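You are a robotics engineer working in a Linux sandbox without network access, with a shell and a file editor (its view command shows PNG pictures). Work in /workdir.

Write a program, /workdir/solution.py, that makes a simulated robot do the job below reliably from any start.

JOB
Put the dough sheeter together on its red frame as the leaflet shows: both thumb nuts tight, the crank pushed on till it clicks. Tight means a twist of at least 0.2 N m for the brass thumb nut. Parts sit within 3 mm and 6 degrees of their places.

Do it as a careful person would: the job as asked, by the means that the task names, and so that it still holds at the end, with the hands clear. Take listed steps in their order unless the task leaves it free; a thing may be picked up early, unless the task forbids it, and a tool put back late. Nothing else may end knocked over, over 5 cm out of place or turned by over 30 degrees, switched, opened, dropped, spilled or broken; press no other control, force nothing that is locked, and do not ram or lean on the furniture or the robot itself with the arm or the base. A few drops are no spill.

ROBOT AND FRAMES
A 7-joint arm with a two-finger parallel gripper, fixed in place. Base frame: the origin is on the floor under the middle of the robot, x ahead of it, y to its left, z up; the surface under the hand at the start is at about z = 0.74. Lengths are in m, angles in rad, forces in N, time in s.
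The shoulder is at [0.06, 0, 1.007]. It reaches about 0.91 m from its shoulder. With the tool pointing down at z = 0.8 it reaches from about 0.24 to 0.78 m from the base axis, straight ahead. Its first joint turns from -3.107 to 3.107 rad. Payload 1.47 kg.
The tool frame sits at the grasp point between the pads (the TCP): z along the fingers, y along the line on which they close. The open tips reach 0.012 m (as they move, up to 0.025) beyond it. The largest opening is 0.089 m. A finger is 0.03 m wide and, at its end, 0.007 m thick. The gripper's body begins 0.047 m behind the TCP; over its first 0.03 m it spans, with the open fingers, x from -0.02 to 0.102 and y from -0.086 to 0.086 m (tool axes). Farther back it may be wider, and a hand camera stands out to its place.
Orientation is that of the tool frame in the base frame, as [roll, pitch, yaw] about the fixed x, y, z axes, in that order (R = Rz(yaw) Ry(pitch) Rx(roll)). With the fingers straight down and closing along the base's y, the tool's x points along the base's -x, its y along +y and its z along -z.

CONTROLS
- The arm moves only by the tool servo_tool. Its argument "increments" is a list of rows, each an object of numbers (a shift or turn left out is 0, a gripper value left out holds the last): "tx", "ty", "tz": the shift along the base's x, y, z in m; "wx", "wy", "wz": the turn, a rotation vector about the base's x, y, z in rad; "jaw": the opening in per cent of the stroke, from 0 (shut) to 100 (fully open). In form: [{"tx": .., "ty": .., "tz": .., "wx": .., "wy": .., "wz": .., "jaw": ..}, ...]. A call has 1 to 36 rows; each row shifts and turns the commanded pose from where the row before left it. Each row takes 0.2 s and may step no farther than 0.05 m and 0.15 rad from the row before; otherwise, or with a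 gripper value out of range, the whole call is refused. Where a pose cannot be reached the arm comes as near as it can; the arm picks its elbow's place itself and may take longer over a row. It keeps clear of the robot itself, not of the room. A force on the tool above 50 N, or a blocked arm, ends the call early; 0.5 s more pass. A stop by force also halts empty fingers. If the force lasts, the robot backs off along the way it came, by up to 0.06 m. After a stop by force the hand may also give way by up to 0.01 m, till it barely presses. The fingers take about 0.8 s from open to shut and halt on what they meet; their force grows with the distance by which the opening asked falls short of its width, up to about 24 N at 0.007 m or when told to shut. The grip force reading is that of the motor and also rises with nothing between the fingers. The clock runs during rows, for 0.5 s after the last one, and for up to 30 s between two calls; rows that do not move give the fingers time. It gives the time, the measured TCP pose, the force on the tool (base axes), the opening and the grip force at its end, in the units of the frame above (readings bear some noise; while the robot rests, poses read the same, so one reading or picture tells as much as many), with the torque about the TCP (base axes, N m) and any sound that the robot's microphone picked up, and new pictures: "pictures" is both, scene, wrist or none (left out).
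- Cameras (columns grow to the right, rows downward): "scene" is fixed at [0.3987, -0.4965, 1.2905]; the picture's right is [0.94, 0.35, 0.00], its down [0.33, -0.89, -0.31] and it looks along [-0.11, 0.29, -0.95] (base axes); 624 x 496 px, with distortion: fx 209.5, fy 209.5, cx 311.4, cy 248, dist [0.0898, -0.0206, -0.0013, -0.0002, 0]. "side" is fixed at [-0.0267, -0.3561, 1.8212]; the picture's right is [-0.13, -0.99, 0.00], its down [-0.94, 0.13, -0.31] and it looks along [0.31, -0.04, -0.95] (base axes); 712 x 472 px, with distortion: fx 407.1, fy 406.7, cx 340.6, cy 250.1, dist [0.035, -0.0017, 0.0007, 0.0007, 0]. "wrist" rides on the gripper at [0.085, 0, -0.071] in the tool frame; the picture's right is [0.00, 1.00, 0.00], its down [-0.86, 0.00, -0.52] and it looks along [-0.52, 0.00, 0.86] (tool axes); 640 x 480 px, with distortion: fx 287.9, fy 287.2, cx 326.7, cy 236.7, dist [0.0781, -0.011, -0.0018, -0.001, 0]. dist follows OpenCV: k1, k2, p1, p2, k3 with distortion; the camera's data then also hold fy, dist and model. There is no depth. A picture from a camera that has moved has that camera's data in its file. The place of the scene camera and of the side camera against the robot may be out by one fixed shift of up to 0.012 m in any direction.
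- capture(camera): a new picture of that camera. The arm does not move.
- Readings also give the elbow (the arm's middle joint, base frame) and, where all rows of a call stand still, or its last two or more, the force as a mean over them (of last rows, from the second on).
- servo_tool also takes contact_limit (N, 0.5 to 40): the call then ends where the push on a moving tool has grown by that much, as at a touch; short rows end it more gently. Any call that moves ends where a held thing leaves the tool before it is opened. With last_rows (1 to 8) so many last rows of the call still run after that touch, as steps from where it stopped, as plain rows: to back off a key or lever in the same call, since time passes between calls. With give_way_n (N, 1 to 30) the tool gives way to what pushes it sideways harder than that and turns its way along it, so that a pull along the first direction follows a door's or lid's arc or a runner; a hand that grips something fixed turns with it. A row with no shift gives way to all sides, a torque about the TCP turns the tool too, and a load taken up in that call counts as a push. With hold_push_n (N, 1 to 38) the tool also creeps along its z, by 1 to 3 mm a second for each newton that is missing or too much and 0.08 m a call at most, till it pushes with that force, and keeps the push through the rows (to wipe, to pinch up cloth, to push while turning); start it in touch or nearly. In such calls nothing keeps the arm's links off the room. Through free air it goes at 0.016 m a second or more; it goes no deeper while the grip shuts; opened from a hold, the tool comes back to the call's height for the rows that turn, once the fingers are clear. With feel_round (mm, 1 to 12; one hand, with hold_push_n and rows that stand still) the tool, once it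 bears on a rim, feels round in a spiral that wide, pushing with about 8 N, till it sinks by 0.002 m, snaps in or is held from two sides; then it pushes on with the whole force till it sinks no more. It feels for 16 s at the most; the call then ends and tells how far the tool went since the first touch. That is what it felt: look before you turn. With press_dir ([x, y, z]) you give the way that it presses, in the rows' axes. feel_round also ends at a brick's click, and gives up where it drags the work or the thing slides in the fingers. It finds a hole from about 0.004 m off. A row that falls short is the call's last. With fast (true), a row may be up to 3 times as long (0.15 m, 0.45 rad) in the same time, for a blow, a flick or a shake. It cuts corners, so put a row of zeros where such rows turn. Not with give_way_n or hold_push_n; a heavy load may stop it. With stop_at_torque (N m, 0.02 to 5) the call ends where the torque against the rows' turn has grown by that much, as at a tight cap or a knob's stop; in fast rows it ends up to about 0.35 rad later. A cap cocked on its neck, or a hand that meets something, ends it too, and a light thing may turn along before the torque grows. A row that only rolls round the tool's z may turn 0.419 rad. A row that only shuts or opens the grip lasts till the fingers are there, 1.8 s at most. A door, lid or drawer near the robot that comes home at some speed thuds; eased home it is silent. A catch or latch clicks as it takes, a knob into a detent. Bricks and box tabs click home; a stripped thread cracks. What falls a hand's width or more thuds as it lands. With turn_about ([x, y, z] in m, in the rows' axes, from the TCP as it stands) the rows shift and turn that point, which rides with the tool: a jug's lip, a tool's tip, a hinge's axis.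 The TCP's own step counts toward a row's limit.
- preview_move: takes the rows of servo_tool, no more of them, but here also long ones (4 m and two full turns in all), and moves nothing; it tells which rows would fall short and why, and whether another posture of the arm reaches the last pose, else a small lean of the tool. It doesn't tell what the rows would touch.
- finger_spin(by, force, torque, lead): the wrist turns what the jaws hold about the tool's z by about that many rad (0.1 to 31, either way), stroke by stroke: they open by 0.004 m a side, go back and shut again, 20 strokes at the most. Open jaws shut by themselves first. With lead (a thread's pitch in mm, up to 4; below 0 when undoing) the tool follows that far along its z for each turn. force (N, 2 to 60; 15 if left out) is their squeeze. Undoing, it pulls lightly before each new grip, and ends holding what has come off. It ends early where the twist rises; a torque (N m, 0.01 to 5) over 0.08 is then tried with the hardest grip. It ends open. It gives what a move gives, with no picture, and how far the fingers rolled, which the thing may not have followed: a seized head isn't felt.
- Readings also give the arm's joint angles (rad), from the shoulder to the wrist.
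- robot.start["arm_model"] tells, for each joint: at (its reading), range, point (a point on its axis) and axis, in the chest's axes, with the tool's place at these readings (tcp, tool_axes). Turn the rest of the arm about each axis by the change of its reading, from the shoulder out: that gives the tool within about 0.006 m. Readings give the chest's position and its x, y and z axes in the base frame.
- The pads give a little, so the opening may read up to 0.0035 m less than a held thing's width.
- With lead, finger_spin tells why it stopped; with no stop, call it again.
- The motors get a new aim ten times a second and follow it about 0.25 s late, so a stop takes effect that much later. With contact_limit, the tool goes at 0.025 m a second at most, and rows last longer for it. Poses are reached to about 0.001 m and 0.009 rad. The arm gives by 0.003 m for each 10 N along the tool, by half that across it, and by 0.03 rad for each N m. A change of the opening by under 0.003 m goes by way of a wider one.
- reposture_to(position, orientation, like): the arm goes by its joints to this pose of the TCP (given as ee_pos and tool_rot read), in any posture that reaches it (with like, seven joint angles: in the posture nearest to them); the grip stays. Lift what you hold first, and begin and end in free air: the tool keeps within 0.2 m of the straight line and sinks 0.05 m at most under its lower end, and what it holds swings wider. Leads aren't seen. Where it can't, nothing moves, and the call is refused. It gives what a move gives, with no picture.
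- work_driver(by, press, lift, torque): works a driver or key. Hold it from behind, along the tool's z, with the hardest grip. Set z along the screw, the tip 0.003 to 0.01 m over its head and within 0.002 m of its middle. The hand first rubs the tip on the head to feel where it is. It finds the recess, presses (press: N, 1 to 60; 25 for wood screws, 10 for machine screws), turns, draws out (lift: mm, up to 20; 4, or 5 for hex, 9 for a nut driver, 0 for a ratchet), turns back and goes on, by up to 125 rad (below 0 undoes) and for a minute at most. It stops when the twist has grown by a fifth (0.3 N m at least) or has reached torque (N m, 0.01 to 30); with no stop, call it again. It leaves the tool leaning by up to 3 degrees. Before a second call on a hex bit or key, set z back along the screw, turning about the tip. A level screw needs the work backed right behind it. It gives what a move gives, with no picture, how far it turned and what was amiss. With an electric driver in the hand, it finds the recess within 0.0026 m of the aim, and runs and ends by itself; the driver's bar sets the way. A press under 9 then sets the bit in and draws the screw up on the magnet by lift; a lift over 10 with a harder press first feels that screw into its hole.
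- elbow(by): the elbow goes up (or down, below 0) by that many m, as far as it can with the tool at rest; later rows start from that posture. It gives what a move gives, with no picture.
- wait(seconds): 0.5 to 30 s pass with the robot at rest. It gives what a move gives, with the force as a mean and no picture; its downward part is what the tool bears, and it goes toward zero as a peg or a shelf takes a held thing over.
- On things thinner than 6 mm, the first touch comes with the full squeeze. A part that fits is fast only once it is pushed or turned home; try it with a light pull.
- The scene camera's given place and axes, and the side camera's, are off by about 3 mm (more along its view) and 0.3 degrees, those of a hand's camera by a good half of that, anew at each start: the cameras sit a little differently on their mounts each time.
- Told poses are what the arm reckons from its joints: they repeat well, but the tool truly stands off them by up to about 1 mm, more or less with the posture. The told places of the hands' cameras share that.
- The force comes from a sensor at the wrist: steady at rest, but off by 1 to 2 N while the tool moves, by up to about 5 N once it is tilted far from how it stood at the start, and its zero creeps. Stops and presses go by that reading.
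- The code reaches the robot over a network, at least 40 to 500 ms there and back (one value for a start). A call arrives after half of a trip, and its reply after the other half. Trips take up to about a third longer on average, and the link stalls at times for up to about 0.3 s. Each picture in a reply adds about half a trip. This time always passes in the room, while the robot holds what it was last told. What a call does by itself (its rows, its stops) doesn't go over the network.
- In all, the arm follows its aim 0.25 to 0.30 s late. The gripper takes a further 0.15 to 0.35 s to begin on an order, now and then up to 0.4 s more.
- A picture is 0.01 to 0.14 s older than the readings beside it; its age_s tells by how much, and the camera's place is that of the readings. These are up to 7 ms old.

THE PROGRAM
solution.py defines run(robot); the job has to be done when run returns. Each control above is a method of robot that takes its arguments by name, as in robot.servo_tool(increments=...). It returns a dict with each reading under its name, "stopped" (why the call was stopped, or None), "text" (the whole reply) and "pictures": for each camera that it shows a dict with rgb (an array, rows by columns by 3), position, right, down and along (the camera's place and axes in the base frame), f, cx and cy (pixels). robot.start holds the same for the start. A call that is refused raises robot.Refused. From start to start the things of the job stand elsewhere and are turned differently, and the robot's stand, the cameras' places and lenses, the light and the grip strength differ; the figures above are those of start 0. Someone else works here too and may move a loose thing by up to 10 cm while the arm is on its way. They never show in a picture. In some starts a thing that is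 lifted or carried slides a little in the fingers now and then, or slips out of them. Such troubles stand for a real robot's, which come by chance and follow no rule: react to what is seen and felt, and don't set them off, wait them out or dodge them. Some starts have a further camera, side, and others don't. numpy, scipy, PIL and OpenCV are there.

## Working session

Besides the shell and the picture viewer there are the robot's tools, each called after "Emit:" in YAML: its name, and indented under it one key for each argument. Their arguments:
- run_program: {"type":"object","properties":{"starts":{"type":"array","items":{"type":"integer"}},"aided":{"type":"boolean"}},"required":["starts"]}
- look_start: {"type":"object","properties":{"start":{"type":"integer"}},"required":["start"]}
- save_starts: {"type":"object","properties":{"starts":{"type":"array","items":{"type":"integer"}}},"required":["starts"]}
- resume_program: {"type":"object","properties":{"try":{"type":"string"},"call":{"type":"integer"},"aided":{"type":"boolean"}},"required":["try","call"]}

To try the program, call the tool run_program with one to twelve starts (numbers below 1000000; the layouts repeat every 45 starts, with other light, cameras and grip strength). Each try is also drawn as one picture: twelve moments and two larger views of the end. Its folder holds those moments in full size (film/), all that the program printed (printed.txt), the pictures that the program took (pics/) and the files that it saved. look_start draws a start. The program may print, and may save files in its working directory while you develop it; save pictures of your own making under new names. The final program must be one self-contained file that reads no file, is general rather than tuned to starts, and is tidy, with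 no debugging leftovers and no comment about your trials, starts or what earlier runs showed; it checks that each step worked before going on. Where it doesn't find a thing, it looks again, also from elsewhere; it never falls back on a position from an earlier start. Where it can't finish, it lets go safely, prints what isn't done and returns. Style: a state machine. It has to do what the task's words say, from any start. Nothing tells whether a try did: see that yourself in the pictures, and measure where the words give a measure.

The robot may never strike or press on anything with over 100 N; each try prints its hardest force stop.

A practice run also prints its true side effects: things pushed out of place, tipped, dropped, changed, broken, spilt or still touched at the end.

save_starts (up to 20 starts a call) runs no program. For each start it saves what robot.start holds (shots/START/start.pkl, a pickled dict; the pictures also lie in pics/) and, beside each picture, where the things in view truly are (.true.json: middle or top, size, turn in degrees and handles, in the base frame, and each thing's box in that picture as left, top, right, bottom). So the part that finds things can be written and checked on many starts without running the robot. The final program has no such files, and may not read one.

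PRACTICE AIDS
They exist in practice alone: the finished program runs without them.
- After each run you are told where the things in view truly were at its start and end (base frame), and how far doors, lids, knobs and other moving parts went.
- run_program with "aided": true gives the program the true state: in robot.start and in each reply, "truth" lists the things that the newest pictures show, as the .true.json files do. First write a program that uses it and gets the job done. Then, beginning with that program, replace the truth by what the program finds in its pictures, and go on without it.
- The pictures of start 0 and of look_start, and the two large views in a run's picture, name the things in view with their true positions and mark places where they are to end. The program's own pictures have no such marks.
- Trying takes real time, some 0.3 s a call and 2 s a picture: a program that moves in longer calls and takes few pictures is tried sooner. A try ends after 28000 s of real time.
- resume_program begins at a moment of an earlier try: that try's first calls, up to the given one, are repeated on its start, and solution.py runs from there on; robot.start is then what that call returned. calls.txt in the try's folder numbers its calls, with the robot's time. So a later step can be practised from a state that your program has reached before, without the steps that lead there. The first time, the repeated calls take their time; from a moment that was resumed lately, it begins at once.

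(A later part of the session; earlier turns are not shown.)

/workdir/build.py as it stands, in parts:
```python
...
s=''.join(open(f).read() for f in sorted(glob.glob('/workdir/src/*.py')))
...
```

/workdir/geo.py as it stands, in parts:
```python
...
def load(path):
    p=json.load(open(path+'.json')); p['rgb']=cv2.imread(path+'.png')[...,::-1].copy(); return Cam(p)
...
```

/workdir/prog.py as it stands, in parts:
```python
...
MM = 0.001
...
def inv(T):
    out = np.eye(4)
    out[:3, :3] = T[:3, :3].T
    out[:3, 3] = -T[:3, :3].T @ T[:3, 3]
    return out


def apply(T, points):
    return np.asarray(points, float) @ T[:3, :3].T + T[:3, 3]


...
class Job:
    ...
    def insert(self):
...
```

```bash
cd /workdir && cat src/f_arm.py src/g_plan.py
```

```text
# ---------------------------------------------------------------- the arm

FULL_OPENING = 0.089
DOWN = rot_x(np.pi)


class Trouble(Exception):
    """A step did not go as planned."""


class Dropped(Trouble):
    """The part left the fingers."""


def jaw(opening):
    return float(np.clip(100 * opening / FULL_OPENING, 0, 100))


class Kinematics:
    """The arm's chain, for many postures at once."""

    def __init__(self, start):
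        model = start["arm_model"]
        chest = pose(start["chest position"])
        chest[:3, :3] = np.array(start["chest axes"]).T
        self.zero = np.array(model["at"])
        self.points = apply(chest, model["point"])
        self.axes = np.array([chest[:3, :3] @ unit(a) for a in model["axis"]])
        self.tool = pose(model["tcp"])
        self.tool[:3, :3] = Rotation.from_matrix(np.array(model["tool_axes"]).T).as_matrix()
        self.tool = chest @ self.tool
        self.shoulder = self.points[0]
        self.limits = np.array(model["range"]) + [0.12, -0.12]
        self.limits[3, 0] = 0.72

    def forward(self, q):
        """The tool's poses, and each joint's place and axis."""
        T = np.tile(np.eye(4), (len(q), 1, 1))
        link = T.copy()
        points, axes = [], []
        for j in range(7):
            points.append(T[:, :3, :3] @ self.points[j] + T[:, :3, 3])
            axes.append(T[:, :3, :3] @ self.axes[j])
            link[:, :3, :3] = Rotation.from_rotvec(np.outer(q[:, j] - self.zero[j], self.axes[j])).as_matrix()
            link[:, :3, 3] = self.points[j] - link[:, :3, :3] @ self.points[j]
            T = T @ link
        return T @ self.tool, np.stack(points, axis=1), np.stack(axes, axis=1)

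    def natural(self, targets):
        """A first guess with the elbow up."""
        wrist = targets[:, :3, 3] - 0.25 * targets[:, :3, 2] - self.shoulder
        bearing = np.arctan2(wrist[:, 1], wrist[:, 0])
        side = np.c_[-np.sin(bearing), np.cos(bearing), 0 * bearing]
        q = np.tile([0, 0.3, 0, 1.7, 0, 1.1, 0], (len(targets), 1))
        q[:, 0] = bearing
        q[:, 6] = np.arctan2(-np.sum(targets[:, :3, 0] * side, axis=1), -np.sum(targets[:, :3, 1] * side, axis=1))
        return q

    def solve(self, targets, seeds=None):
        """Joint angles for each pose, and whether they reach it."""
        targets = np.array(targets)
        q = self.natural(targets) if seeds is None else np.array(seeds, float)
        ease = np.array([1, 1, 0.15, 1, 1, 1, 1])
        for _ in range(30):
            T, points, axes = self.forward(q)
            turn = Rotation.from_matrix(targets[:, :3, :3] @ T[:, :3, :3].transpose(0, 2, 1)).as_rotvec()
            error = np.c_[targets[:, :3, 3] - T[:, :3, 3], 0.3 * turn]
            reached = np.linalg.norm(error, axis=1) < 5e-4
            if reached.all():
                break
            J = np.concatenate([np.cross(axes, T[:, None, :3, 3] - points), 0.3 * axes], axis=2) * ease[:, None]
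            square = J.transpose(0, 2, 1) @ J + 1e-4 * np.eye(6)
            step = (J @ np.linalg.solve(square, error[..., None]))[..., 0] * ease
            step *= 0.4 / np.maximum(0.4, np.abs(step).max(axis=1, keepdims=True))
            q = np.clip(q + step, self.limits[:, 0], self.limits[:, 1])
        return q, reached


class Arm:
    """Moves the tool, and keeps the last readings."""

    def __init__(self, robot):
        self.robot = robot
        self.chain = Kinematics(robot.start)
        self.reply = robot.start
        self.camera_error = np.eye(4)

    @property
    def tool(self):
        T = pose(self.reply["ee_pos"])
        T[:3, :3] = Rotation.from_euler("xyz", self.reply["tool_rot"]).as_matrix()
        return T

    @property
    def joints(self):
        return np.array(self.reply["joint angles"])

    @property
    def opening(self):
        return self.reply["gripper_width"]

    @property
    def force(self):
        return np.array(self.reply.get("mean force", self.reply["wrist_force"]))

    def send(self, rows, **options):
        """Runs rows; tells why they were stopped, or None."""
        self.reply = self.robot.servo_tool(increments=rows, **options)
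        return self.reply["stopped"]

    def follow(self, poses, step=0.045, opening=None, still=0, picture=False, **options):
        """Goes through the poses in straight lines, with rows of up to step; tells why it was stopped, or None."""
        rows, last = [], self.tool
        for target, length in zip(poses, np.broadcast_to(step, len(poses))):
            offset, turn = target[:3, 3] - last[:3, 3], rotvec_of(target @ inv(last))
            count = int(np.ceil(max(np.linalg.norm(offset) / length, np.linalg.norm(turn) / 0.145, 1e-6)))
            row = dict(zip(("tx", "ty", "tz", "wx", "wy", "wz"), (np.r_[offset, turn] / count).tolist()))
            rows += [dict(row) for _ in range(count)]
            last = target
        rows += [{"tx": 0.0} for _ in range(still)]
        if opening is not None:
            rows[0]["jaw"] = jaw(opening)
        for first in range(0, len(rows), 36):
            shoot = picture and first + 36 >= len(rows)
            stopped = self.send(rows[first:first + 36], pictures="wrist" if shoot else "none", **options)
            if stopped:
                return stopped
        return None

    def set_opening(self, opening):
        self.send([{"jaw": jaw(opening)}])

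    def raise_elbow(self):
        try:
            self.reply = self.robot.elbow(by=0.2)
        except self.robot.Refused:
            pass

    def reposture(self, target):
        """Goes by the joints into the elbow-up posture; false where the arm finds no way."""
        try:
            self.reply = self.robot.reposture_to(
                position=target[:3, 3].tolist(), like=self.chain.solve([target])[0][0].tolist(),
                orientation=Rotation.from_matrix(target[:3, :3]).as_euler("xyz").tolist())
        except self.robot.Refused:
            return False
        return not self.reply["stopped"]

    def view(self):
        """The hand camera's picture from the present pose."""
        if "wrist" not in self.reply["pictures"]:
            self.follow([], still=1, picture=True)
        return View(self.reply["pictures"]["wrist"], self.camera_error, self.tool, self.opening)


# ---------------------------------------------------------------- grasps and ways

Grasp = collections.namedtuple("Grasp", "pose width cost")
Reach = collections.namedtuple("Reach", "cost tool part opening")
Plan = collections.namedtuple("Plan", "cost grasp pick place")

MOST_TILT = np.radians(66)


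def pinches(centre, turn, width, bites, slides=(0,), cost=0.0):
    """Grasps that close along the turned y at centre, from all round that line; lengths in mm.

    The tips reach past the centre by a bite. Earlier bites and short slides are preferred.
    """
    line = shift(*np.multiply(centre, MM)) @ turn
    return [Grasp(line @ shift(slide * MM) @ rot_y(tilt) @ DOWN @ side @ shift(z=bite * MM - fingertip(width * MM)),
                  width * MM, cost + 0.3 * rank + (slide / 25) ** 2)
            for rank, bite in enumerate(bites) for slide in slides for side in (np.eye(4), HALF_TURN)
            for tilt in np.radians(np.arange(-180, 180, 10))]


STRAIGHT, ACROSS = np.eye(4), rot_z(np.pi / 2)
GRASPS = {
    TRAY: pinches((0, 0, 9), STRAIGHT, 34.7, (5.5,), (0, -15, 15, -28, 28)),
    WHITE: pinches((0, 0, 10), ACROSS, 21.1, (6, 3, 0, -2), (0, -6, 6)),
    BLUE: pinches((0, 0, 15.75), ACROSS, 21.1, (3, -1, -4), (0, -6, 6)),
    DRIVE: pinches((0, 0, 0), STRAIGHT, 30, (9,), (0, -12, 12)),
    IDLER: pinches((0, 0, 0), STRAIGHT, 30, (9,), (0, -12, 12)),
    FEED: pinches((63.35, 0, 74), ACROSS, 2.1, (6,)) + pinches((0, 0, 58), STRAIGHT, 53, (7,)),
    BRIDGE: pinches((0, 0, 19), STRAIGHT, 15.8, (8,), (0, -10, 10)),
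    NUT: pinches((0, 0, 11), STRAIGHT, 25.7, (7,)),
    CRANK: pinches((18, 0, 21), STRAIGHT, 18.6, (7,)),
}
ROLLS = [rot_x(a) for a in np.radians([0, -12, 12, -25, 25])]
LOOK_ALIKES = {
    TRAY: [STRAIGHT, HALF_TURN], WHITE: [STRAIGHT, HALF_TURN], BLUE: [STRAIGHT, HALF_TURN],
    FEED: [STRAIGHT, HALF_TURN], BRIDGE: [STRAIGHT, HALF_TURN], CRANK: [STRAIGHT], DRIVE: ROLLS,
    IDLER: ROLLS + [HALF_TURN @ roll for roll in ROLLS], NUT: [rot_z(a) for a in np.arange(12) * np.pi / 12],
}


def tilt_of(tool):
    return np.arccos(np.clip(-tool[..., 2, 2], -1, 1))


class Planner:
    """Chooses grasps and ways that the arm reaches and that keep the hand clear."""

    def __init__(self, chain, scene):
        self.chain, self.scene = chain, scene
        self.column = Shape([rod(2, (0, 0), [(0, 85), (400, 85)], 12), box((-200, 100), (-130, 130), (-40, 10))], 10)
        self.column_pose = shift(*chain.shoulder[:2], TABLE_Z)

    def obstacles(self, but=None):
        return [(t.shape, t.pose) for t in self.scene.things if t is not but] + [(self.column, self.column_pose)]

    def posture_costs(self, tools):
        """How awkward each tool pose is for the arm; endless where it is out of reach."""
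        tools = np.array(tools)
        raised = tools.copy()
        raised[:, 2, 3] += 0.03
        q, reached = self.chain.solve(np.concatenate([tools, raised]))
        q, reached = q[:len(tools)], reached[:len(tools)] & reached[len(tools):]
        wrist = tools[:, :3, 3] - 0.25 * tools[:, :3, 2] - self.chain.shoulder
        near = np.linalg.norm(wrist[:, :2], axis=1)
        cost = (3 * tilt_of(tools) ** 2 + 0.6 * (q[:, 6] / 2) ** 4 + ramp(-q[:, 3], -0.95, -0.72)
                + 2 * ramp(-near, -0.24, -0.16) + 0.5 * (q[:, 4] / 1.5) ** 2)
        return np.where(reached & (np.abs(q[:, 6]) < 2.7) & (near > 0.16), cost, np.inf)

    def crowding(self, tools, opening, obstacles, least):
        """A cost for how near the hand comes to things at these poses; endless where it would touch."""
        cost = 0.0
        for shape, needed, wanted, floor in ((fingers_at(opening), least, 0.005, 0.0025),
                                             (HAND_BODY, 0.004, 0.016, 0.012)):
            room = wanted
            for tool in tools:
                if lowest(shape, tool) < TABLE_Z + floor:
                    return np.inf
                for other, place in obstacles:
                    room = min(room, gap(shape, tool, other, place, wanted))
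                    if room < needed:
                        return np.inf
            cost += 1.5 * ((wanted - room) / (wanted - needed)) ** 2
        return cost

    def pick_cost(self, tool, grasp, obstacles):
        """The cost of coming down round the part, and the opening for that."""
        way = [moved(tool, height * UP) for height in (0, 0.015, 0.04, 0.08)]
        return min((self.crowding(way, grasp.width + spare, obstacles, 0.0015) + cost, grasp.width + spare)
                   for spare, cost in ((0.016, 0), (0.008, 0.7)))

    def place_cost(self, tool, grasp, obstacles, out):
        way = [moved(tool, length * out) for length in (0, 0.015, 0.04)]
        return min((self.crowding(way, grasp.width + spare, obstacles, 0.0005) + cost, grasp.width + spare)
                   for spare, cost in ((0.014, 0), (0.008, 0.3), (0.004, 0.8)))

    def reaches(self, grasps, poses):
        """For each grasp, the (cost, tool, part) that the arm reaches on these poses of the part, cheapest first."""
        options = [(n, T @ grasp.pose, T) for n, grasp in enumerate(grasps) for T in poses]
        options = [option for option in options if tilt_of(option[1]) < MOST_TILT]
        table = [[] for _ in grasps]
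        for (n, tool, T), cost in zip(options, self.posture_costs([o[1] for o in options]) if options else []):
            if np.isfinite(cost):
                table[n].append((cost, tool, T))
        return [sorted(row, key=lambda item: item[0]) for row in table]

    def cheapest(self, row, judge, budget):
        best = Reach(budget, None, None, None)
        for cost, tool, T in row:
            if cost < best.cost:
                extra, opening = judge(tool, T)
                if cost + extra < best.cost:
                    best = Reach(cost + extra, tool, T, opening)
        return best

    def transfer(self, thing, start, goals, grasps=None, out=UP, budget=np.inf, spurned=()):
        """The best plan to take the thing from the pose start to one of the goals, or None."""
        grasps = grasps or GRASPS[thing.kind]
        others = self.obstacles(thing)
        picks = self.reaches(grasps, [start @ turn for turn in LOOK_ALIKES[thing.kind]])
        usable = [n for n, row in enumerate(picks) if row]
        places = dict(zip(usable, self.reaches([grasps[n] for n in usable], goals)))
        floors = {n: grasps[n].cost + picks[n][0][0] + places[n][0][0] for n in usable if places[n]}
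        best = None
        for n in sorted(floors, key=floors.get):
            grasp = grasps[n]
            if floors[n] >= budget:
                break
            cost = grasp.cost + sum(1.5 for other in spurned if other is grasp)
            place = self.cheapest(places[n], lambda tool, T: self.place_cost(tool, grasp, others, out),
                                  budget - cost - picks[n][0][0])
            if place.tool is None:
                continue
            pick = self.cheapest(picks[n], lambda tool, T: self.pick_cost(tool, grasp, others + [(thing.shape, T)]),
                                 budget - cost - place.cost)
            if pick.tool is not None:
                budget = cost + pick.cost + place.cost
                best = Plan(budget, grasp, pick, place)
        return best

    def free_spots(self, thing):
        """Spots of the table in easy reach, those with the most room round them first."""
        inland = cv2.distanceTransform(self.scene.top, cv2.DIST_L2, 5) * MAP_CELL
        rows, columns = np.nonzero(inland[::6, ::6] > 0.04 + thing.shape.radius)
        spots = np.c_[MAP_CORNER + np.c_[columns, rows] * 6 * MAP_CELL, np.full(len(rows), TABLE_Z + 0.01)]
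        away = np.linalg.norm((spots - self.chain.shoulder)[:, :2], axis=1)
        room = np.min([np.linalg.norm((spots[:, None] - apply(t.pose, t.shape.probes[::3]))[..., :2], axis=2).min(axis=1)
                       for t in self.scene.things if t is not thing], axis=0) - thing.shape.radius
        merit = np.minimum(room, 0.1) - 0.3 * np.abs(away - 0.47) - 0.05 * np.linalg.norm(spots - thing.middle, axis=1)
        chosen = []
        for n in np.argsort(-merit):
            if room[n] > 0.015 and all(np.linalg.norm(spots[n] - other) > 0.09 for other in chosen):
                chosen.append(spots[n])
        return chosen[:4]

    def staging(self, thing, goals, grasps, out):
        """A plan to set the thing down where it can be taken to a goal from, or None."""
        kind = thing.kind
        for spot in self.free_spots(thing):
            stages = []
            for lying, yaw in itertools.product(kind.usual, np.arange(0, max(kind.period, 0.1), np.pi / 4)):
                stage = shift(*spot[:2]) @ rot_z(yaw) @ lying
                onward = self.transfer(thing, stage, goals, grasps, out)
                if onward:
                    stages.append((onward.cost, stage))
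            for _, stage in sorted(stages, key=lambda item: item[0]):
                plan = self.transfer(thing, thing.pose, [stage @ turn for turn in LOOK_ALIKES[kind]])
                if plan:
                    return plan
        return None

    def clear(self, tools, shapes, obstacles, room):
        """Whether the shapes (each with its pose in tool axes) keep this room at all the tool poses."""
        return all(lowest(shape, tool @ held) > TABLE_Z + room
                   and all(gap(shape, tool @ held, other, place, room) >= room for other, place in obstacles)
                   for tool in tools for shape, held in shapes)

    def route(self, start, target, shapes, obstacles):
        """Poses from start up, across and to a point above the target, clear of all things; or None."""
        for rise, pull in ((0, 0), (0.03, 0), (0.06, 0), (0.1, 0), (0.14, 0), (0.06, 0.15), (0.12, 0.15),
                           (0.18, 0), (0.18, 0.15), (0.24, 0.2)):
            top = max(start[2, 3], target[2, 3])
            level = min(start[2, 3], target[2, 3]) + rise
            ends = [moved(T, max(0, level - T[2, 3]) * UP) if rise < 0.1 else
                    moved(T, (max(level, top) - T[2, 3]) * UP) for T in (start, target)]
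            inner = [moved(T, pull * unit((self.chain.shoulder - T[:3, 3]) * [1, 1, 0])) for T in ends
                     if pull and np.linalg.norm((self.chain.shoulder - T[:3, 3])[:2]) > 0.33 + pull]
            postures = self.chain.solve([ends[0]] + inner + [ends[1]])[0]
            path = [postures[:1]]
            for a, b in zip(postures, postures[1:]):
                tools = self.chain.forward(np.linspace(a, b, 30))[0]
                length = np.linalg.norm(np.diff(tools[:, :3, 3], axis=0), axis=1).sum()
                turn = sum(np.linalg.norm(rotvec_of(inv(p) @ q)) for p, q in zip(tools, tools[1:]))
                path.append(np.linspace(a, b, 2 + int(max(length / 0.037, turn / 0.13)))[1:])
            tools = list(self.chain.forward(np.vstack(path))[0])
            if self.clear(tools[len(tools) // 2:] + tools[:len(tools) // 2], shapes, obstacles, 0.018):
                return tools
        return None
```

```bash
cd /workdir && cat src/h_job.py dv/*.py build.py ed.py m.py
```

```text
# ---------------------------------------------------------------- the job

class Step:
    """A step of the leaflet: a kind of part, its seats in frame axes, and how far above a seat it meets a rim."""

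    def __init__(self, kind, seats, entry):
        self.kind, self.seats, self.entry = kind, list(seats), entry


def on_both_sides(seat):
    return [seat, HALF_TURN @ seat]


def leaflet_steps():
    return [Step(TRAY, [shift(z=0.0118)], 0.0066),
            Step(WHITE, on_both_sides(shift(0.08, 0, 0.0438)), 0.0722),
            Step(DRIVE, [shift(z=0.0633)], 0.009),
            Step(BLUE, on_both_sides(shift(0.08, 0, 0.0638)), 0.0522),
            Step(IDLER, [shift(z=0.0948)], 0.009),
            Step(WHITE, on_both_sides(shift(0.08, 0, 0.1153) @ UPSIDE_DOWN), 0.0207),
            Step(FEED, on_both_sides(shift(0, 0.0501, 0.0118)), 0.0066),
            Step(BRIDGE, [shift(z=0.116)], 0.0236),
            Step(NUT, on_both_sides(shift(0.08, -0.023, 0.1238)), 0.0158),
            Step(CRANK, [shift(0.0996, 0, 0.0633) @ rot_y(np.pi / 2)], 0.0158)]


class Job:
    """The state machine: each state is a method that gives the next state."""

    def __init__(self, robot):
        self.arm = Arm(robot)
        self.steps = leaflet_steps()
        self.scene = self.planner = self.frame = None
        self.part = self.plan = self.seat = self.held = None
        self.spurned = []

    def run(self):
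        state = self.survey
        while state:
            state = state()

    @property
    def step(self):
        return self.steps[0]

    # ------------------------------------------------------------ moving and looking

    def lookout(self, bearing, distance, height, tilt, spin=0.0):
        """A tool pose so far from the shoulder, leaning out so that the camera looks down."""
        turned = shift(*self.arm.chain.shoulder[:2]) @ rot_z(bearing)
        return turned @ shift(distance, 0, height) @ rot_y(-tilt) @ rot_z(spin) @ DOWN

    def travel(self, target, opening=None, picture=False):
        """Goes clear of all things to a point straight above the target, or to the target itself."""
        arm = self.arm
        shapes = [(fingers_at(max(arm.opening, opening or 0)), np.eye(4)), (HAND_BODY, np.eye(4))]
        if self.held is not None:
            shapes.append((self.part.shape, self.held))
        obstacles = self.planner.obstacles(None if self.held is None else self.part)
        path = self.planner.route(arm.tool, target, shapes, obstacles)
        if path is None:
            raise Trouble("no clear way for the hand")
        stopped = arm.follow(path, opening=opening, still=1, picture=picture)
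        if stopped:
            raise Trouble(stopped)

    def look_from(self, target, opening=None):
        self.travel(target, opening, picture=True)
        return self.arm.view()

    # ------------------------------------------------------------ states

    def survey(self):
        arm, views = self.arm, []
        bearings = np.radians([70, 42, 14, -14, -42, -70])
        if heading(arm.tool[:3, 3]) < 0:
            bearings = -bearings
        arm.follow([moved(arm.tool, max(0, 1.1 - arm.tool[2, 3]) * UP)], opening=FULL_OPENING)
        arm.reposture(self.lookout(bearings[0], 0.53, 1.1, 0.45))
        for bearing in bearings:
            arm.follow([self.lookout(bearing, 0.53, 1.1, 0.45)], still=1, picture=True)
            views.append(arm.view())
        scene = self.scene = Scene(views)
        self.planner = Planner(arm.chain, scene)
        self.frame = scene.search(FRAME, 1, views, least=0.2)[0]
        offset = self.frame.middle - arm.chain.shoulder
        for spin in (-1.9, 0.0, 1.9):
            views.append(self.look_from(self.lookout(heading(offset), np.linalg.norm(offset[:2]), 0.95, 0.0, spin)))
        self.frame.pose, arm.camera_error = calibrate(FRAME.shape, self.frame.pose, views)
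        scene.find_leaflet(views, self.frame.middle)
        for kind, count in ((BRIDGE, 1), (TRAY, 1), (BLUE, 2), (NUT, 2)):
            scene.search(kind, count, views)
        scene.search(TIN, 1, views, least=0.15)
        scene.find_rollers([DRIVE, IDLER], views)
        scene.search(REST, 1, views, least=0.15)
        for kind, count in ((FEED, 2), (CRANK, 1), (WHITE, 4)):
            scene.search(kind, count, views)
        return self.choose

    def goals(self, seats):
        return [self.frame.pose @ seat @ turn for seat in seats for turn in LOOK_ALIKES[self.step.kind]]

    def make_plan(self, part, budget=np.inf):
        return self.planner.transfer(part, part.pose, self.goals(self.step.seats), budget=budget, spurned=self.spurned)

    def choose(self):
        """Picks the next part and its grasp."""
        if not self.step.seats:
            self.steps.pop(0)
            if not self.steps:
                return None
        self.plan = None
        for part in self.scene.loose(self.step.kind):
            plan = self.make_plan(part, self.plan.cost if self.plan else np.inf)
            if plan:
                self.part, self.plan = part, plan
        if not self.plan:
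            raise Trouble("no plan")
        return self.approach

    def approach(self):
        """Looks at the part from just above its grasp."""
        part, pick = self.part, self.plan.pick
        top = apply(part.pose, part.shape.corners)[:, 2].max()
        hover = moved(pick.tool, (top + 0.035 - lowest(fingers_at(pick.opening), pick.tool)) * UP)
        self.travel(hover, pick.opening)
        self.arm.follow([hover], still=1, picture=True)
        view = self.arm.view()
        self.scene.things.remove(part)
        rating, place = self.scene.match(part.kind, part.middle, [view], part.kind.usual, 0.008)
        self.scene.things.append(part)
        self.note("look", rating, twist_of(inv(part.pose) @ place) * 1000)
        if rating < 0.25:
            raise Trouble("part not there")
        part.pose = place
        self.plan = self.make_plan(part)
        if not self.plan:
            return self.choose
        change = twist_of(inv(pick.tool) @ self.plan.pick.tool)
        if np.linalg.norm(change[:3]) > 0.02 or np.linalg.norm(change[3:]) > 0.3:
            return self.approach
        return self.grasp

    def grasp(self):
        arm, pick = self.arm, self.plan.pick
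        above = moved(pick.tool, (arm.tool[2, 3] - pick.tool[2, 3] - 0.02) * UP)
        arm.follow([above], opening=pick.opening)
        if arm.follow([pick.tool], step=0.005, contact_limit=8):
            raise Trouble("the fingers met something")
        arm.set_opening(0)
        if not -0.005 < arm.opening - self.plan.grasp.width < 0.002:
            raise Trouble("the fingers did not close on the part")
        self.held = inv(arm.tool) @ pick.part
        self.held[1, 3] = inv(self.plan.grasp.pose)[1, 3]
        self.held[:3, :3] = inv(self.plan.grasp.pose)[:3, :3]
        arm.follow([moved(arm.tool, 0.04 * UP)], step=0.015)
        return self.carry

    def carry(self):
        goal = self.plan.place.part
        self.seat = min(self.step.seats, key=lambda seat: np.linalg.norm((self.frame.pose @ seat - goal)[:3, 3]))
        self.goal = inv(self.frame.pose) @ goal
        self.travel(self.target(self.step.entry + 0.01), picture=True)
        return self.align

    def target(self, height):
        """The tool's pose with the held part so far out of its seat."""
        return moved(self.frame.pose @ self.goal @ inv(self.held), height * UP)

    def see_held(self, view):
        """Measures how the part sits in the fingers."""
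        shape, tool = self.part.shape, view.tool
        blockers = self.scene.blockers(self.part, apply(tool @ self.held, shape.middle))
        pads = shift(z=0.018)
        starts = [tool @ pads @ rot_y(turn) @ inv(pads) @ self.held for turn in np.radians(np.arange(-12, 13, 3))]
        results = []
        for _, T in scan(shape, starts, [view], grid_of(0.008, 0.001, tool[:3, [0, 2]].T), 0.001, None, blockers)[:2] + [
                (0, tool @ self.held)]:
            T = fit(shape, T, [view], spread((0.002, 0.0005, 0.002), (0.003, 0.05, 0.003), inv(tool) @ T), blockers,
                    (4, 3, 2, 2, 1.5, 1.5))
            results.append((view.support(shape, T, blockers)[0], T))
        rating, T = max(results, key=lambda item: item[0])
        self.note("held", rating, twist_of(inv(tool) @ T @ inv(self.held)) * 1000)
        self.held = inv(tool) @ T
        self.part.pose = T
        return rating

    def see_frame(self, view):
        """Measures the frame's pose afresh; the fitted parts go with it."""
        frame = self.frame
        T = fit(frame.shape, frame.pose, [view], spread((0.004, 0.004, 0.001), (0.003, 0.003, 0.03)),
                self.scene.blockers(frame), (6, 4, 3, 2, 2, 1.5, 1.5))
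        self.note("frame", view.support(frame.shape, T, self.scene.blockers(frame)), twist_of(inv(frame.pose) @ T) * 1000)
        frame.pose = T
        for thing in self.scene.things:
            if thing.seat is not None:
                thing.pose = T @ thing.seat

    def align(self):
        arm = self.arm
        for _ in range(3):
            view = arm.view()
            self.see_held(view)
            self.see_frame(view)
            target = self.target(self.step.entry + 0.005)
            miss = twist_of(inv(arm.tool) @ target)
            self.note("miss", miss * 1000)
            near = np.linalg.norm(miss[:3]) < 0.02
            if arm.follow([target], step=0.005, still=1, picture=not near, contact_limit=8):
                raise Trouble("touched")
            if near:
                break
        return self.insert

    def height(self):
        return (self.arm.tool @ self.held - self.frame.pose @ self.goal)[2, 3]

    def insert(self):
        arm, entry = self.arm, self.step.entry
        heights = [entry + 0.002, entry - 0.003, 0.003, -0.003]
        self.note("before", twist_of(inv(self.frame.pose @ self.goal) @ arm.tool @ self.held) * 1000)
        stopped = arm.follow([self.target(h) for h in heights], step=[0.005, 0.001, 0.005, 0.001], contact_limit=6)
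        self.note("after", twist_of(inv(self.frame.pose @ self.goal) @ arm.tool @ self.held) * 1000)
        if self.height() > 0.003:
            arm.send([{"tx": 0.0}] * 4, hold_push_n=8, feel_round=3, press_dir=[0, 0, -1])
            self.note("felt", twist_of(inv(self.frame.pose @ self.goal) @ arm.tool @ self.held) * 1000)
        self.see_held(arm.view())
        if self.height() > 0.003:
            raise Trouble("not seated")
        return self.release

    def release(self):
        arm = self.arm
        arm.send([{"tx": 0.0}] * 3, give_way_n=2)
        arm.set_opening(self.plan.place.opening)
        self.held = None
        self.part.seat = self.goal
        self.part.pose = self.frame.pose @ self.goal
        arm.follow([moved(arm.tool, 0.01 * UP), moved(arm.tool, max(0.05, TABLE_Z + 0.185 - arm.tool[2, 3]) * UP)],
                   step=[0.005, 0.02], still=1, picture=True)
        return self.check

    def check(self):
        view = self.arm.view()
        self.see_frame(view)
        part = self.part
        T = fit(part.shape, part.pose, [view], spread(0.002, 0.03), self.scene.blockers(part))
        self.note("check", view.support(part.shape, T, self.scene.blockers(part)), twist_of(inv(part.pose) @ T) * 1000)
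        self.step.seats = [seat for seat in self.step.seats if seat is not self.seat]
        return self.choose


def run(robot):
    Job(robot).run()
import pickle,time,traceback
np.set_printoptions(precision=2,suppress=True,linewidth=200)
LOG=open('log.txt','w')
def say(*a):
    print(*[round(x,2) if isinstance(x,float) else (np.array(x) if isinstance(x,tuple) and x and isinstance(x[0],float) else x) for x in a],file=LOG,flush=True)
DUMP=[]; CALLS=[0]; SHOTS=[]
class Spy:
    def __init__(s,r): s.r=r; s.start=r.start; s.Refused=r.Refused
    def __getattr__(s,n):
        def call(**k):
            r=getattr(s.r,n)(**k); CALLS[0]+=1
            rows=k.get('increments',[]); o={a:b for a,b in k.items() if a not in('increments','pictures','position','orientation','like')}
            if 'ee_pos' in r:
                extra=[l for l in r['text'].split('\n') if l.split(':')[0] not in ('t','ee_pos','tool_rot','wrist_force','mean force','ft_torque','gripper_width','finger_force','joint angles','elbow','chest position','chest axes',"joints allow a turn about the tool's z of")]
                say(f"   #{CALLS[0]} t{r['t']} {n[:5]}{len(rows)}",o or '',np.array(r['ee_pos'])*1000,'F',np.array(r['wrist_force']),'M',np.array(r['ft_torque']),f"w{r['gripper_width']*1000:.1f}",'q357',np.array(r['joint angles'])[2::2],'el',round(r['elbow'][2],2),'PIC' if r['pictures'] else '',' | '.join(extra).replace('the force on the tool changed by as much as was asked; the commanded pose now lies on the row\'s line, as far along as the tool got','TOUCH')[:400])
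            return r
        return call
Job.note=lambda self,*a: say('  ',*a)
_view=Arm.view
def view(self):
    v=_view(self); v.call=CALLS[0]; SHOTS.append(v)
    DUMP.append(dict(call=v.call,pic=self.reply['pictures']['wrist'],tool=self.tool,opening=self.opening)); return v
Arm.view=view
def draw(job,v,name):
    im=np.clip(v.image,0,255).astype(np.uint8)
    for t in job.scene.things:
        if t.kind in (LEAFLET,TIN) or v.covers(t.middle,t.shape.radius) or t is job.part:
            for p in v.outline(t.shape,t.pose,job.scene.blockers(t),500)[1]: im[int(p[1]+.5),int(p[0]+.5)]=(0,255,255) if t is job.part else (0,255,0)
    cv2.putText(im,name,(5,20),0,0.6,(255,255,0),2); cv2.imwrite(f'v_{name}.jpg',im[...,::-1],[1,92])
STOP=globals().get('STOP')
def run(robot):
    job=Job(Spy(robot)); state=job.survey; t0=time.process_time()
    try:
        while state:
            name=state.__name__
            say(f'== {name} {job.step.kind.name if job.steps else ""} cpu{time.process_time()-t0:.0f}')
            state=job.advance(state) if hasattr(job,'advance') else state()
            if name=='survey':
                say('cam',twist_of(job.arm.camera_error)*1000,' '.join(f"{k.name.replace(' ','')[:5]}{r[0]*100:.0f}" for k,r in job.scene.log))
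            if name in('choose','approach') and job.plan:
                p=job.plan; say(f'   plan {p.cost:.1f} grasp {p.grasp.cost:.1f} pick {p.pick.cost:.1f} tilt {np.degrees(tilt_of(p.pick.tool)):.0f} open {p.pick.opening*1000:.0f} place {p.place.cost:.1f} tilt {np.degrees(tilt_of(p.place.tool)):.0f}')
            if SHOTS and job.scene:
                for v in (SHOTS if name=='survey' else SHOTS[-1:]): draw(job,v,f'{v.call:03d}_{name}')
                SHOTS.clear()
                DUMP[-1].update(state=name,err=job.arm.camera_error,things=[(t.kind.name,t.pose,t.seat,t is job.part) for t in job.scene.things],held=job.held,grasp=job.plan and tuple(job.plan.grasp))
            if STOP and STOP(job,state): break
    except Exception:
        say(traceback.format_exc()); print(traceback.format_exc()[-100:])
        if SHOTS and job.scene: draw(job,SHOTS[-1],f'{SHOTS[-1].call:03d}_error')
    pickle.dump(DUMP,open('dump.pkl','wb'))
    print('left:',[(s.kind.name,len(s.seats)) for s in job.steps][:2])
STOP=lambda job,state: job.step.kind is NUT
import pickle
def run(robot):
    arm=Arm(robot); log=[]
    def P(az,r,z,tilt): return moved(rot_z(az)@shift(r,0,z)@rot_y(-tilt)@DOWN,[0.06,0,0])
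    azs=np.radians([45,15,-15,-45,-78])
    T=P(azs[0],0.50,1.07,0.45); q,ok=arm.chain.solve([T]); print(q,ok,arm.reposture(T,q[0]),arm.reply['joint angles'])
    for az in azs:
        print(arm.follow([P(az,0.50,1.07,0.45)],still=2,picture=True),arm.reply['joint angles'])
        log.append(arm.reply)
    pickle.dump((robot.start,log),open('survey.pkl','wb'))
import glob,sys
s=''.join(open(f).read() for f in sorted(glob.glob('/workdir/src/*.py')))
open('/workdir/prog.py','w').write(s)
for f in sys.argv[1:]: s+='\n'+open(f).read()
open('/workdir/solution.py','w').write(s)
def sub(f,a,b):
    f='/workdir/src/'+f+'.py' if '.' not in f else f
    s=open(f).read(); assert a in s,(f,a); open(f,'w').write(s.replace(a,b))
def cut(f,a,b,new):
    f='/workdir/src/'+f+'.py' if '.' not in f else f
    s=open(f).read(); i=s.index(a); j=s.index(b,i) if b else len(s); open(f,'w').write(s[:i]+new+s[j:])
import sys,cv2,numpy as np,glob
# m.py run cols [crop=x0,y0,x1,y1] [k=scale] names...
run=sys.argv[1]; cols=int(sys.argv[2]); crop=None; k=1; ims=[]
for a in sys.argv[3:]:
    if a.startswith('crop='): crop=list(map(int,a[5:].split(','))); continue
    if a.startswith('k='): k=float(a[2:]); continue
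    if a.startswith('run='): run=a[4:]; continue
    fs=sorted(glob.glob(f'/workdir/runs/{run}*/'+(f'v_{a}*.jpg' if a[0]!='p' else f'pics/{a[1:]}*wrist.png')))
    for f in fs:
        im=cv2.imread(f)
        if crop: im=im[crop[1]:crop[3],crop[0]:crop[2]]
        im=cv2.resize(im,None,fx=k,fy=k,interpolation=cv2.INTER_CUBIC if k>1 else cv2.INTER_AREA)
        if crop or a[0]=='p': cv2.putText(im,f.split('/')[-1][:9],(5,20),0,0.6,(0,255,255),2)
        ims.append(im)
while len(ims)%cols: ims.append(ims[0]*0)
cv2.imwrite('/workdir/tmp/a.png',np.vstack([np.hstack(ims[i:i+cols]) for i in range(0,len(ims),cols)]))
```

```bash
cd /workdir && ls runs/009_start2 runs/009_start2/film | head -60; python3 m.py 009_start2 2 033 037 p012 ; ls runs/009_start2/pics
```

```text
runs/009_start2:
calls.txt
dump.pkl
film
film.png
log.txt
pics
printed.txt
solution.py
v_003_survey.jpg
v_004_survey.jpg
v_005_survey.jpg
v_006_survey.jpg
v_007_survey.jpg
v_008_survey.jpg
v_009_survey.jpg
v_010_survey.jpg
v_011_survey.jpg
v_013_approach.jpg
v_019_align.jpg
v_022_insert.jpg
v_025_check.jpg
v_027_approach.jpg
v_033_align.jpg
v_037_error.jpg

runs/009_start2/film:
00_0s.png
01_5s.png
02_19s.png
03_28s.png
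04_73s.png
05_79s.png
06_93s.png
07_99s.png
08_113s.png
09_119s.png
10_137s.png
11_141s.png
000_scene.json
000_scene.png
000_side.json
000_side.png
000_wrist.json
000_wrist.png
004_wrist.json
004_wrist.png
005_wrist.json
005_wrist.png
006_wrist.json
006_wrist.png
008_wrist.json
008_wrist.png
009_wrist.json
009_wrist.png
010_wrist.json
010_wrist.png
012_wrist.json
012_wrist.png
014_wrist.json
014_wrist.png
015_wrist.json
015_wrist.png
019_wrist.json
019_wrist.png
025_wrist.json
025_wrist.png
027_wrist.json
027_wrist.png
032_wrist.json
032_wrist.png
035_wrist.json
035_wrist.png
039_wrist.json
039_wrist.png
045_wrist.json
045_wrist.png
047_wrist.json
047_wrist.png
052_wrist.json
052_wrist.png
```

```bash
cd /workdir && python3 m.py 009_start2 2 033 037 p047 p052
```

```text
(no output)
```

View /workdir/tmp/a.png

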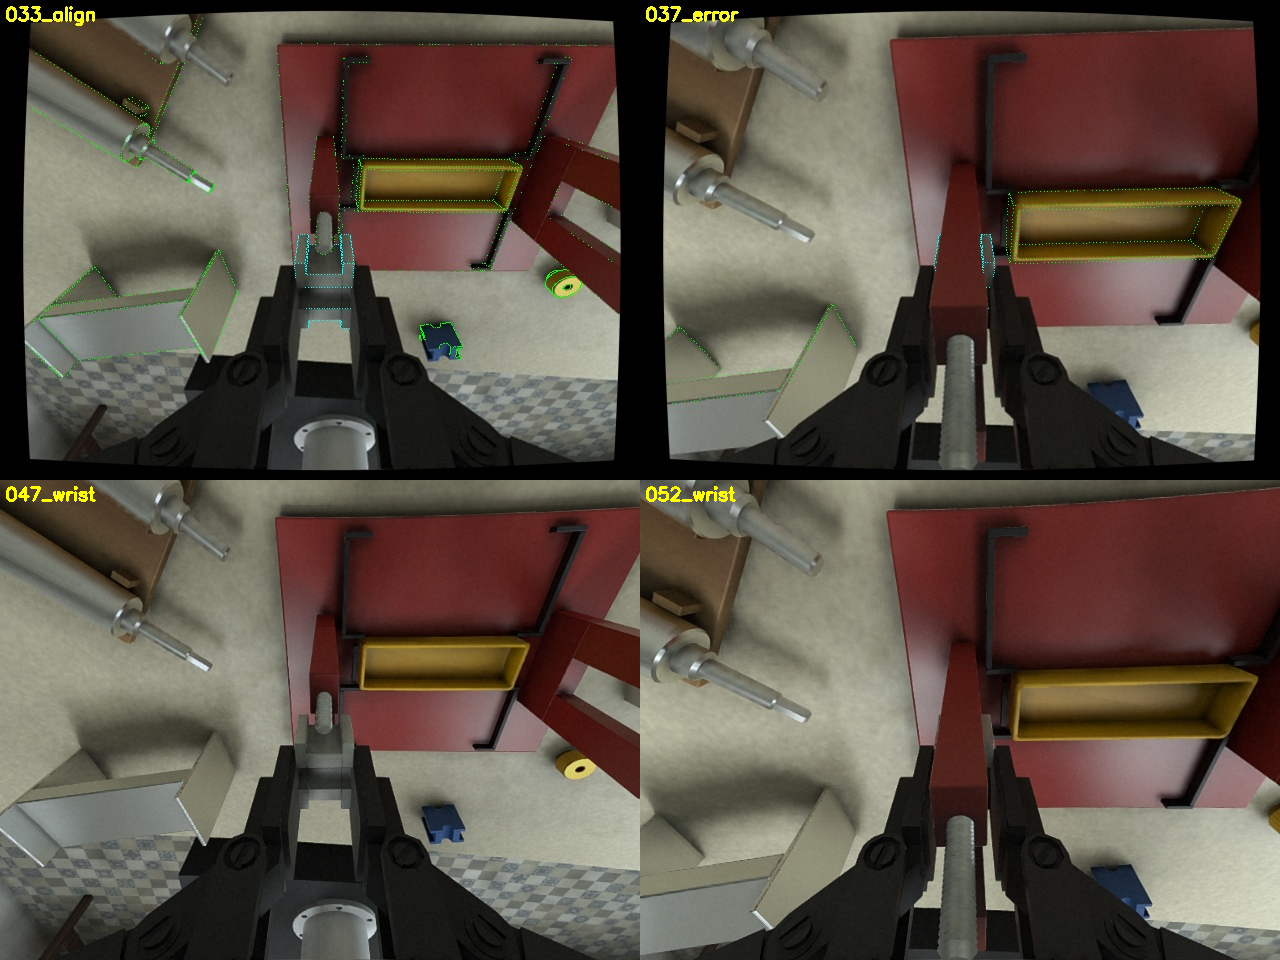

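View /workdir/runs/009_start2/film.png

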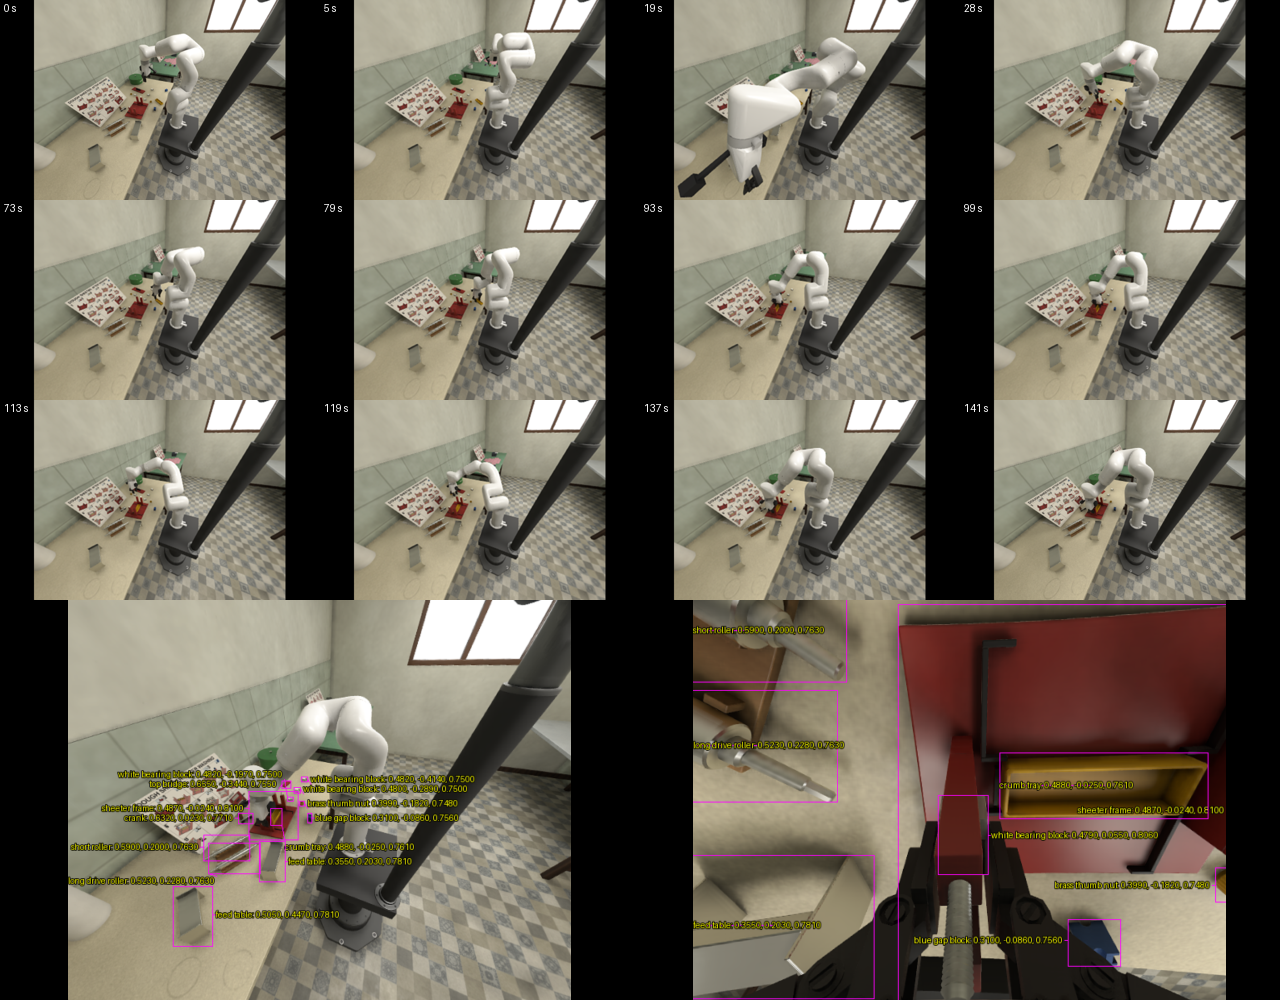

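```bash
cd /workdir && python3 build.py && cat > tmp/q.py <<'E'
import sys; sys.path.insert(0,'/workdir')
from prog import *
import pickle
np.set_printoptions(precision=1,suppress=True,linewidth=200)
D=pickle.load(open('runs/009_start2/dump.pkl','rb'))
for d in D: print(d['call'],d.get('state'))
fr=[t for t in D[-2]['things'] if t[0]=='frame'][0][1]
tool=D[-1]['tool']
for p in [(80,-23,139.6),(-80,23,139.6),(80,23,116),(80,0,53.8)]:
    print(p,apply(inv(tool)@fr,np.array(p)*MM)*1000)
print(D[-2]['grasp'][0][:3,3]*1000, D[-2]['held'][:3,3]*1000)
E
python3 tmp/q.py; grep -n "^ *3[3-7]" runs/009_start2/calls.txt | cut -c1-200; ls start0 start0/pics; python3 -c "
import pickle;s=pickle.load(open('shots/0/start.pkl','rb'));print(s.keys());print(s['text'][:1500])"
```

```text
3 None
4 None
5 None
6 None
7 None
8 None
9 None
10 None
11 survey
13 approach
18 None
19 align
22 insert
25 check
27 approach
32 None
33 align
37 None
(80, -23, 139.6) [ 31.7  -1.7 -50.1]
(-80, 23, 139.6) [-10.4 159.3 -50.6]
(80, 23, 116) [-14.8  -0.7 -27.5]
(80, 0, 53.8) [ 6.8 -1.4 35.2]
[-0.   6.  34.9] [ 7.  -1.2 34.2]
33:33 130.4 s servo_tool
34:34 132.1 s servo_tool
35:35 137.1 s servo_tool
36:36 139.3 s servo_tool
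37:37 140.3 s servo_tool
start0:
pics

start0/pics:
000_scene.json
000_scene.png
000_side.json
000_side.png
000_wrist.json
000_wrist.png
dict_keys(['stopped', 'text', 't', 'ee_pos', 'tool_rot', 'wrist_force', 'ft_torque', 'gripper_width', 'finger_force', 'joint angles', 'elbow', 'chest position', 'chest axes', 'pictures', 'arm_model'])
t: 0.0
ee_pos: [0.4754, -0.1889, 1.003]
tool_rot: [3.141, 0.0, -3.14]
wrist_force: [0.0, 0.0, 0.0]
ft_torque: [0.0, 0.0, 0.0]
gripper_width: 0.0889
finger_force: 0.0
joint angles: [-0.447, -0.065, 0.019, 2.009, 0.002, 1.197, 2.712]
elbow: [0.09, -0.0131, 1.3031]
chest position: [0.0, -0.0, 1.0071]
chest axes: [[1.0, 0.0004, 0.0], [-0.0004, 1.0, 0.0], [0.0, 0.0, 1.0]]
```

View /workdir/runs/009_start2/film/10_137s.png

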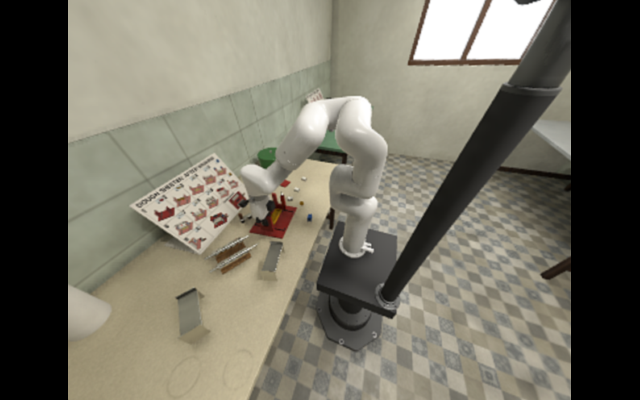

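```bash
cd /workdir && grep -v "^   #[0-9] \|^   #1[0-9] " runs/009_start1/log.txt | cut -c1-230 | tail -22; python3 -c "
import json
for s in (0,2):
    d=json.load(open(f'shots/{s}/pics/000_scene.true.json'))
    print(d.keys())
    for t in d['things']:
        if any(k in t['name'] for k in ('frame','drive','crank')): print(t)
"; ls pics
```

```text
   #26 t107.8 servo10  [ 315.9 -195.7  878.2] F [ 0.1 -0.4  0.1] M [0.07 0.01 0.01] w36.9 q357 [ 0.78  0.46 -0.12] el 1.28  
   #27 t109.0 servo3  [ 316.9 -196.2  819.4] F [ 0.2 -0.7 -0.4] M [0.09 0.02 0.01] w36.9 q357 [ 0.92  0.43 -0.08] el 1.3 PIC 
   look 0.55 [ -1.08  -1.38  -0.01  -0.02   0.03 -51.25]
   plan 1.7 grasp 0.7 pick 0.0 tilt 0 open 37 place 1.0 tilt 0
== grasp white block cpu43
   #28 t111.7 servo1  [ 316.6 -197.4  799.3] F [ 0.2 -0.6  0.3] M [0.09 0.02 0.  ] w36.9 q357 [0.98 0.38 0.  ] el 1.3  
   #29 t113.3 servo5 {'contact_limit': 8} [ 316.1 -198.3  774.3] F [ 0.8 -0.4 -0.1] M [0.06 0.12 0.01] w36.9 q357 [1.06 0.2  0.14] el 1.3  
   #30 t114.8 servo1  [ 316.4 -198.3  774.1] F [ 0.7 -0.6  0.1] M [0.08 0.08 0.  ] w21.1 q357 [1.06 0.2  0.14] el 1.3  
   #31 t116.0 servo3  [ 316.4 -197.8  815.1] F [ 0.3 -1.  -0.5] M [0.15 0.04 0.  ] w21.1 q357 [ 0.92  0.42 -0.02] el 1.3  
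== carry white block cpu44
   #32 t120.0 servo15  [553.3  29.1 954.1] F [ 0.1 -0.5  0.3] M [0.07 0.02 0.01] w0.0 q357 [ 1.27 -0.29  0.28] el 1.28 PIC heard: thud | stopped in row 15: the held thing left the tool; the commanded pose is now the measured one
Traceback (most recent call last):
  File "solution.py", line 1422, in run
    state=job.advance(state) if hasattr(job,'advance') else state()
                                                            ~~~~~^^
  File "solution.py", line 1291, in carry
    self.travel(self.target(self.step.entry + 0.01), picture=True)
    ~~~~~~~~~~~^^^^^^^^^^^^^^^^^^^^^^^^^^^^^^^^^^^^^^^^^^^^^^^^^^^
  File "solution.py", line 1193, in travel
    raise Trouble(stopped)
<run_path>.Trouble: stopped in row 15: the held thing left the tool; the commanded pose is now the measured one

dict_keys(['time_s', 'things'])
{'name': 'sheeter frame', 'centre': [0.467, -0.375, 0.81], 'size': [0.22, 0.176, 0.14], 'yaw': -147.0, 'tilt': 0, 'foot_top_z': [0.74, 0.88], 'box': [302, 241, 407, 328]}
{'name': 'long drive roller', 'centre': [0.671, -0.132, 0.763], 'size': [0.03, 0.03, 0.21], 'yaw': -59.0, 'tilt': 90, 'foot_top_z': [0.747, 0.779], 'box': [412, 213, 492, 232]}
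{'name': 'crank', 'centre': [0.128, -0.631, 0.771], 'size': [0.062, 0.022, 0.062], 'yaw': -21.0, 'tilt': 0, 'foot_top_z': [0.74, 0.802], 'box': [166, 322, 194, 349]}
dict_keys(['time_s', 'things'])
{'name': 'sheeter frame', 'centre': [0.487, -0.024, 0.81], 'size': [0.22, 0.176, 0.14], 'yaw': -84.0, 'tilt': 0, 'foot_top_z': [0.74, 0.88], 'box': [224, 237, 285, 297]}
{'name': 'long drive roller', 'centre': [0.523, 0.228, 0.763], 'size': [0.03, 0.03, 0.21], 'yaw': -31.0, 'tilt': 90, 'foot_top_z': [0.747, 0.779], 'box': [174, 301, 238, 339]}
{'name': 'crank', 'centre': [0.632, 0.023, 0.771], 'size': [0.062, 0.022, 0.062], 'yaw': 67.0, 'tilt': 0, 'foot_top_z': [0.74, 0.802], 'box': [211, 264, 229, 277]}
```

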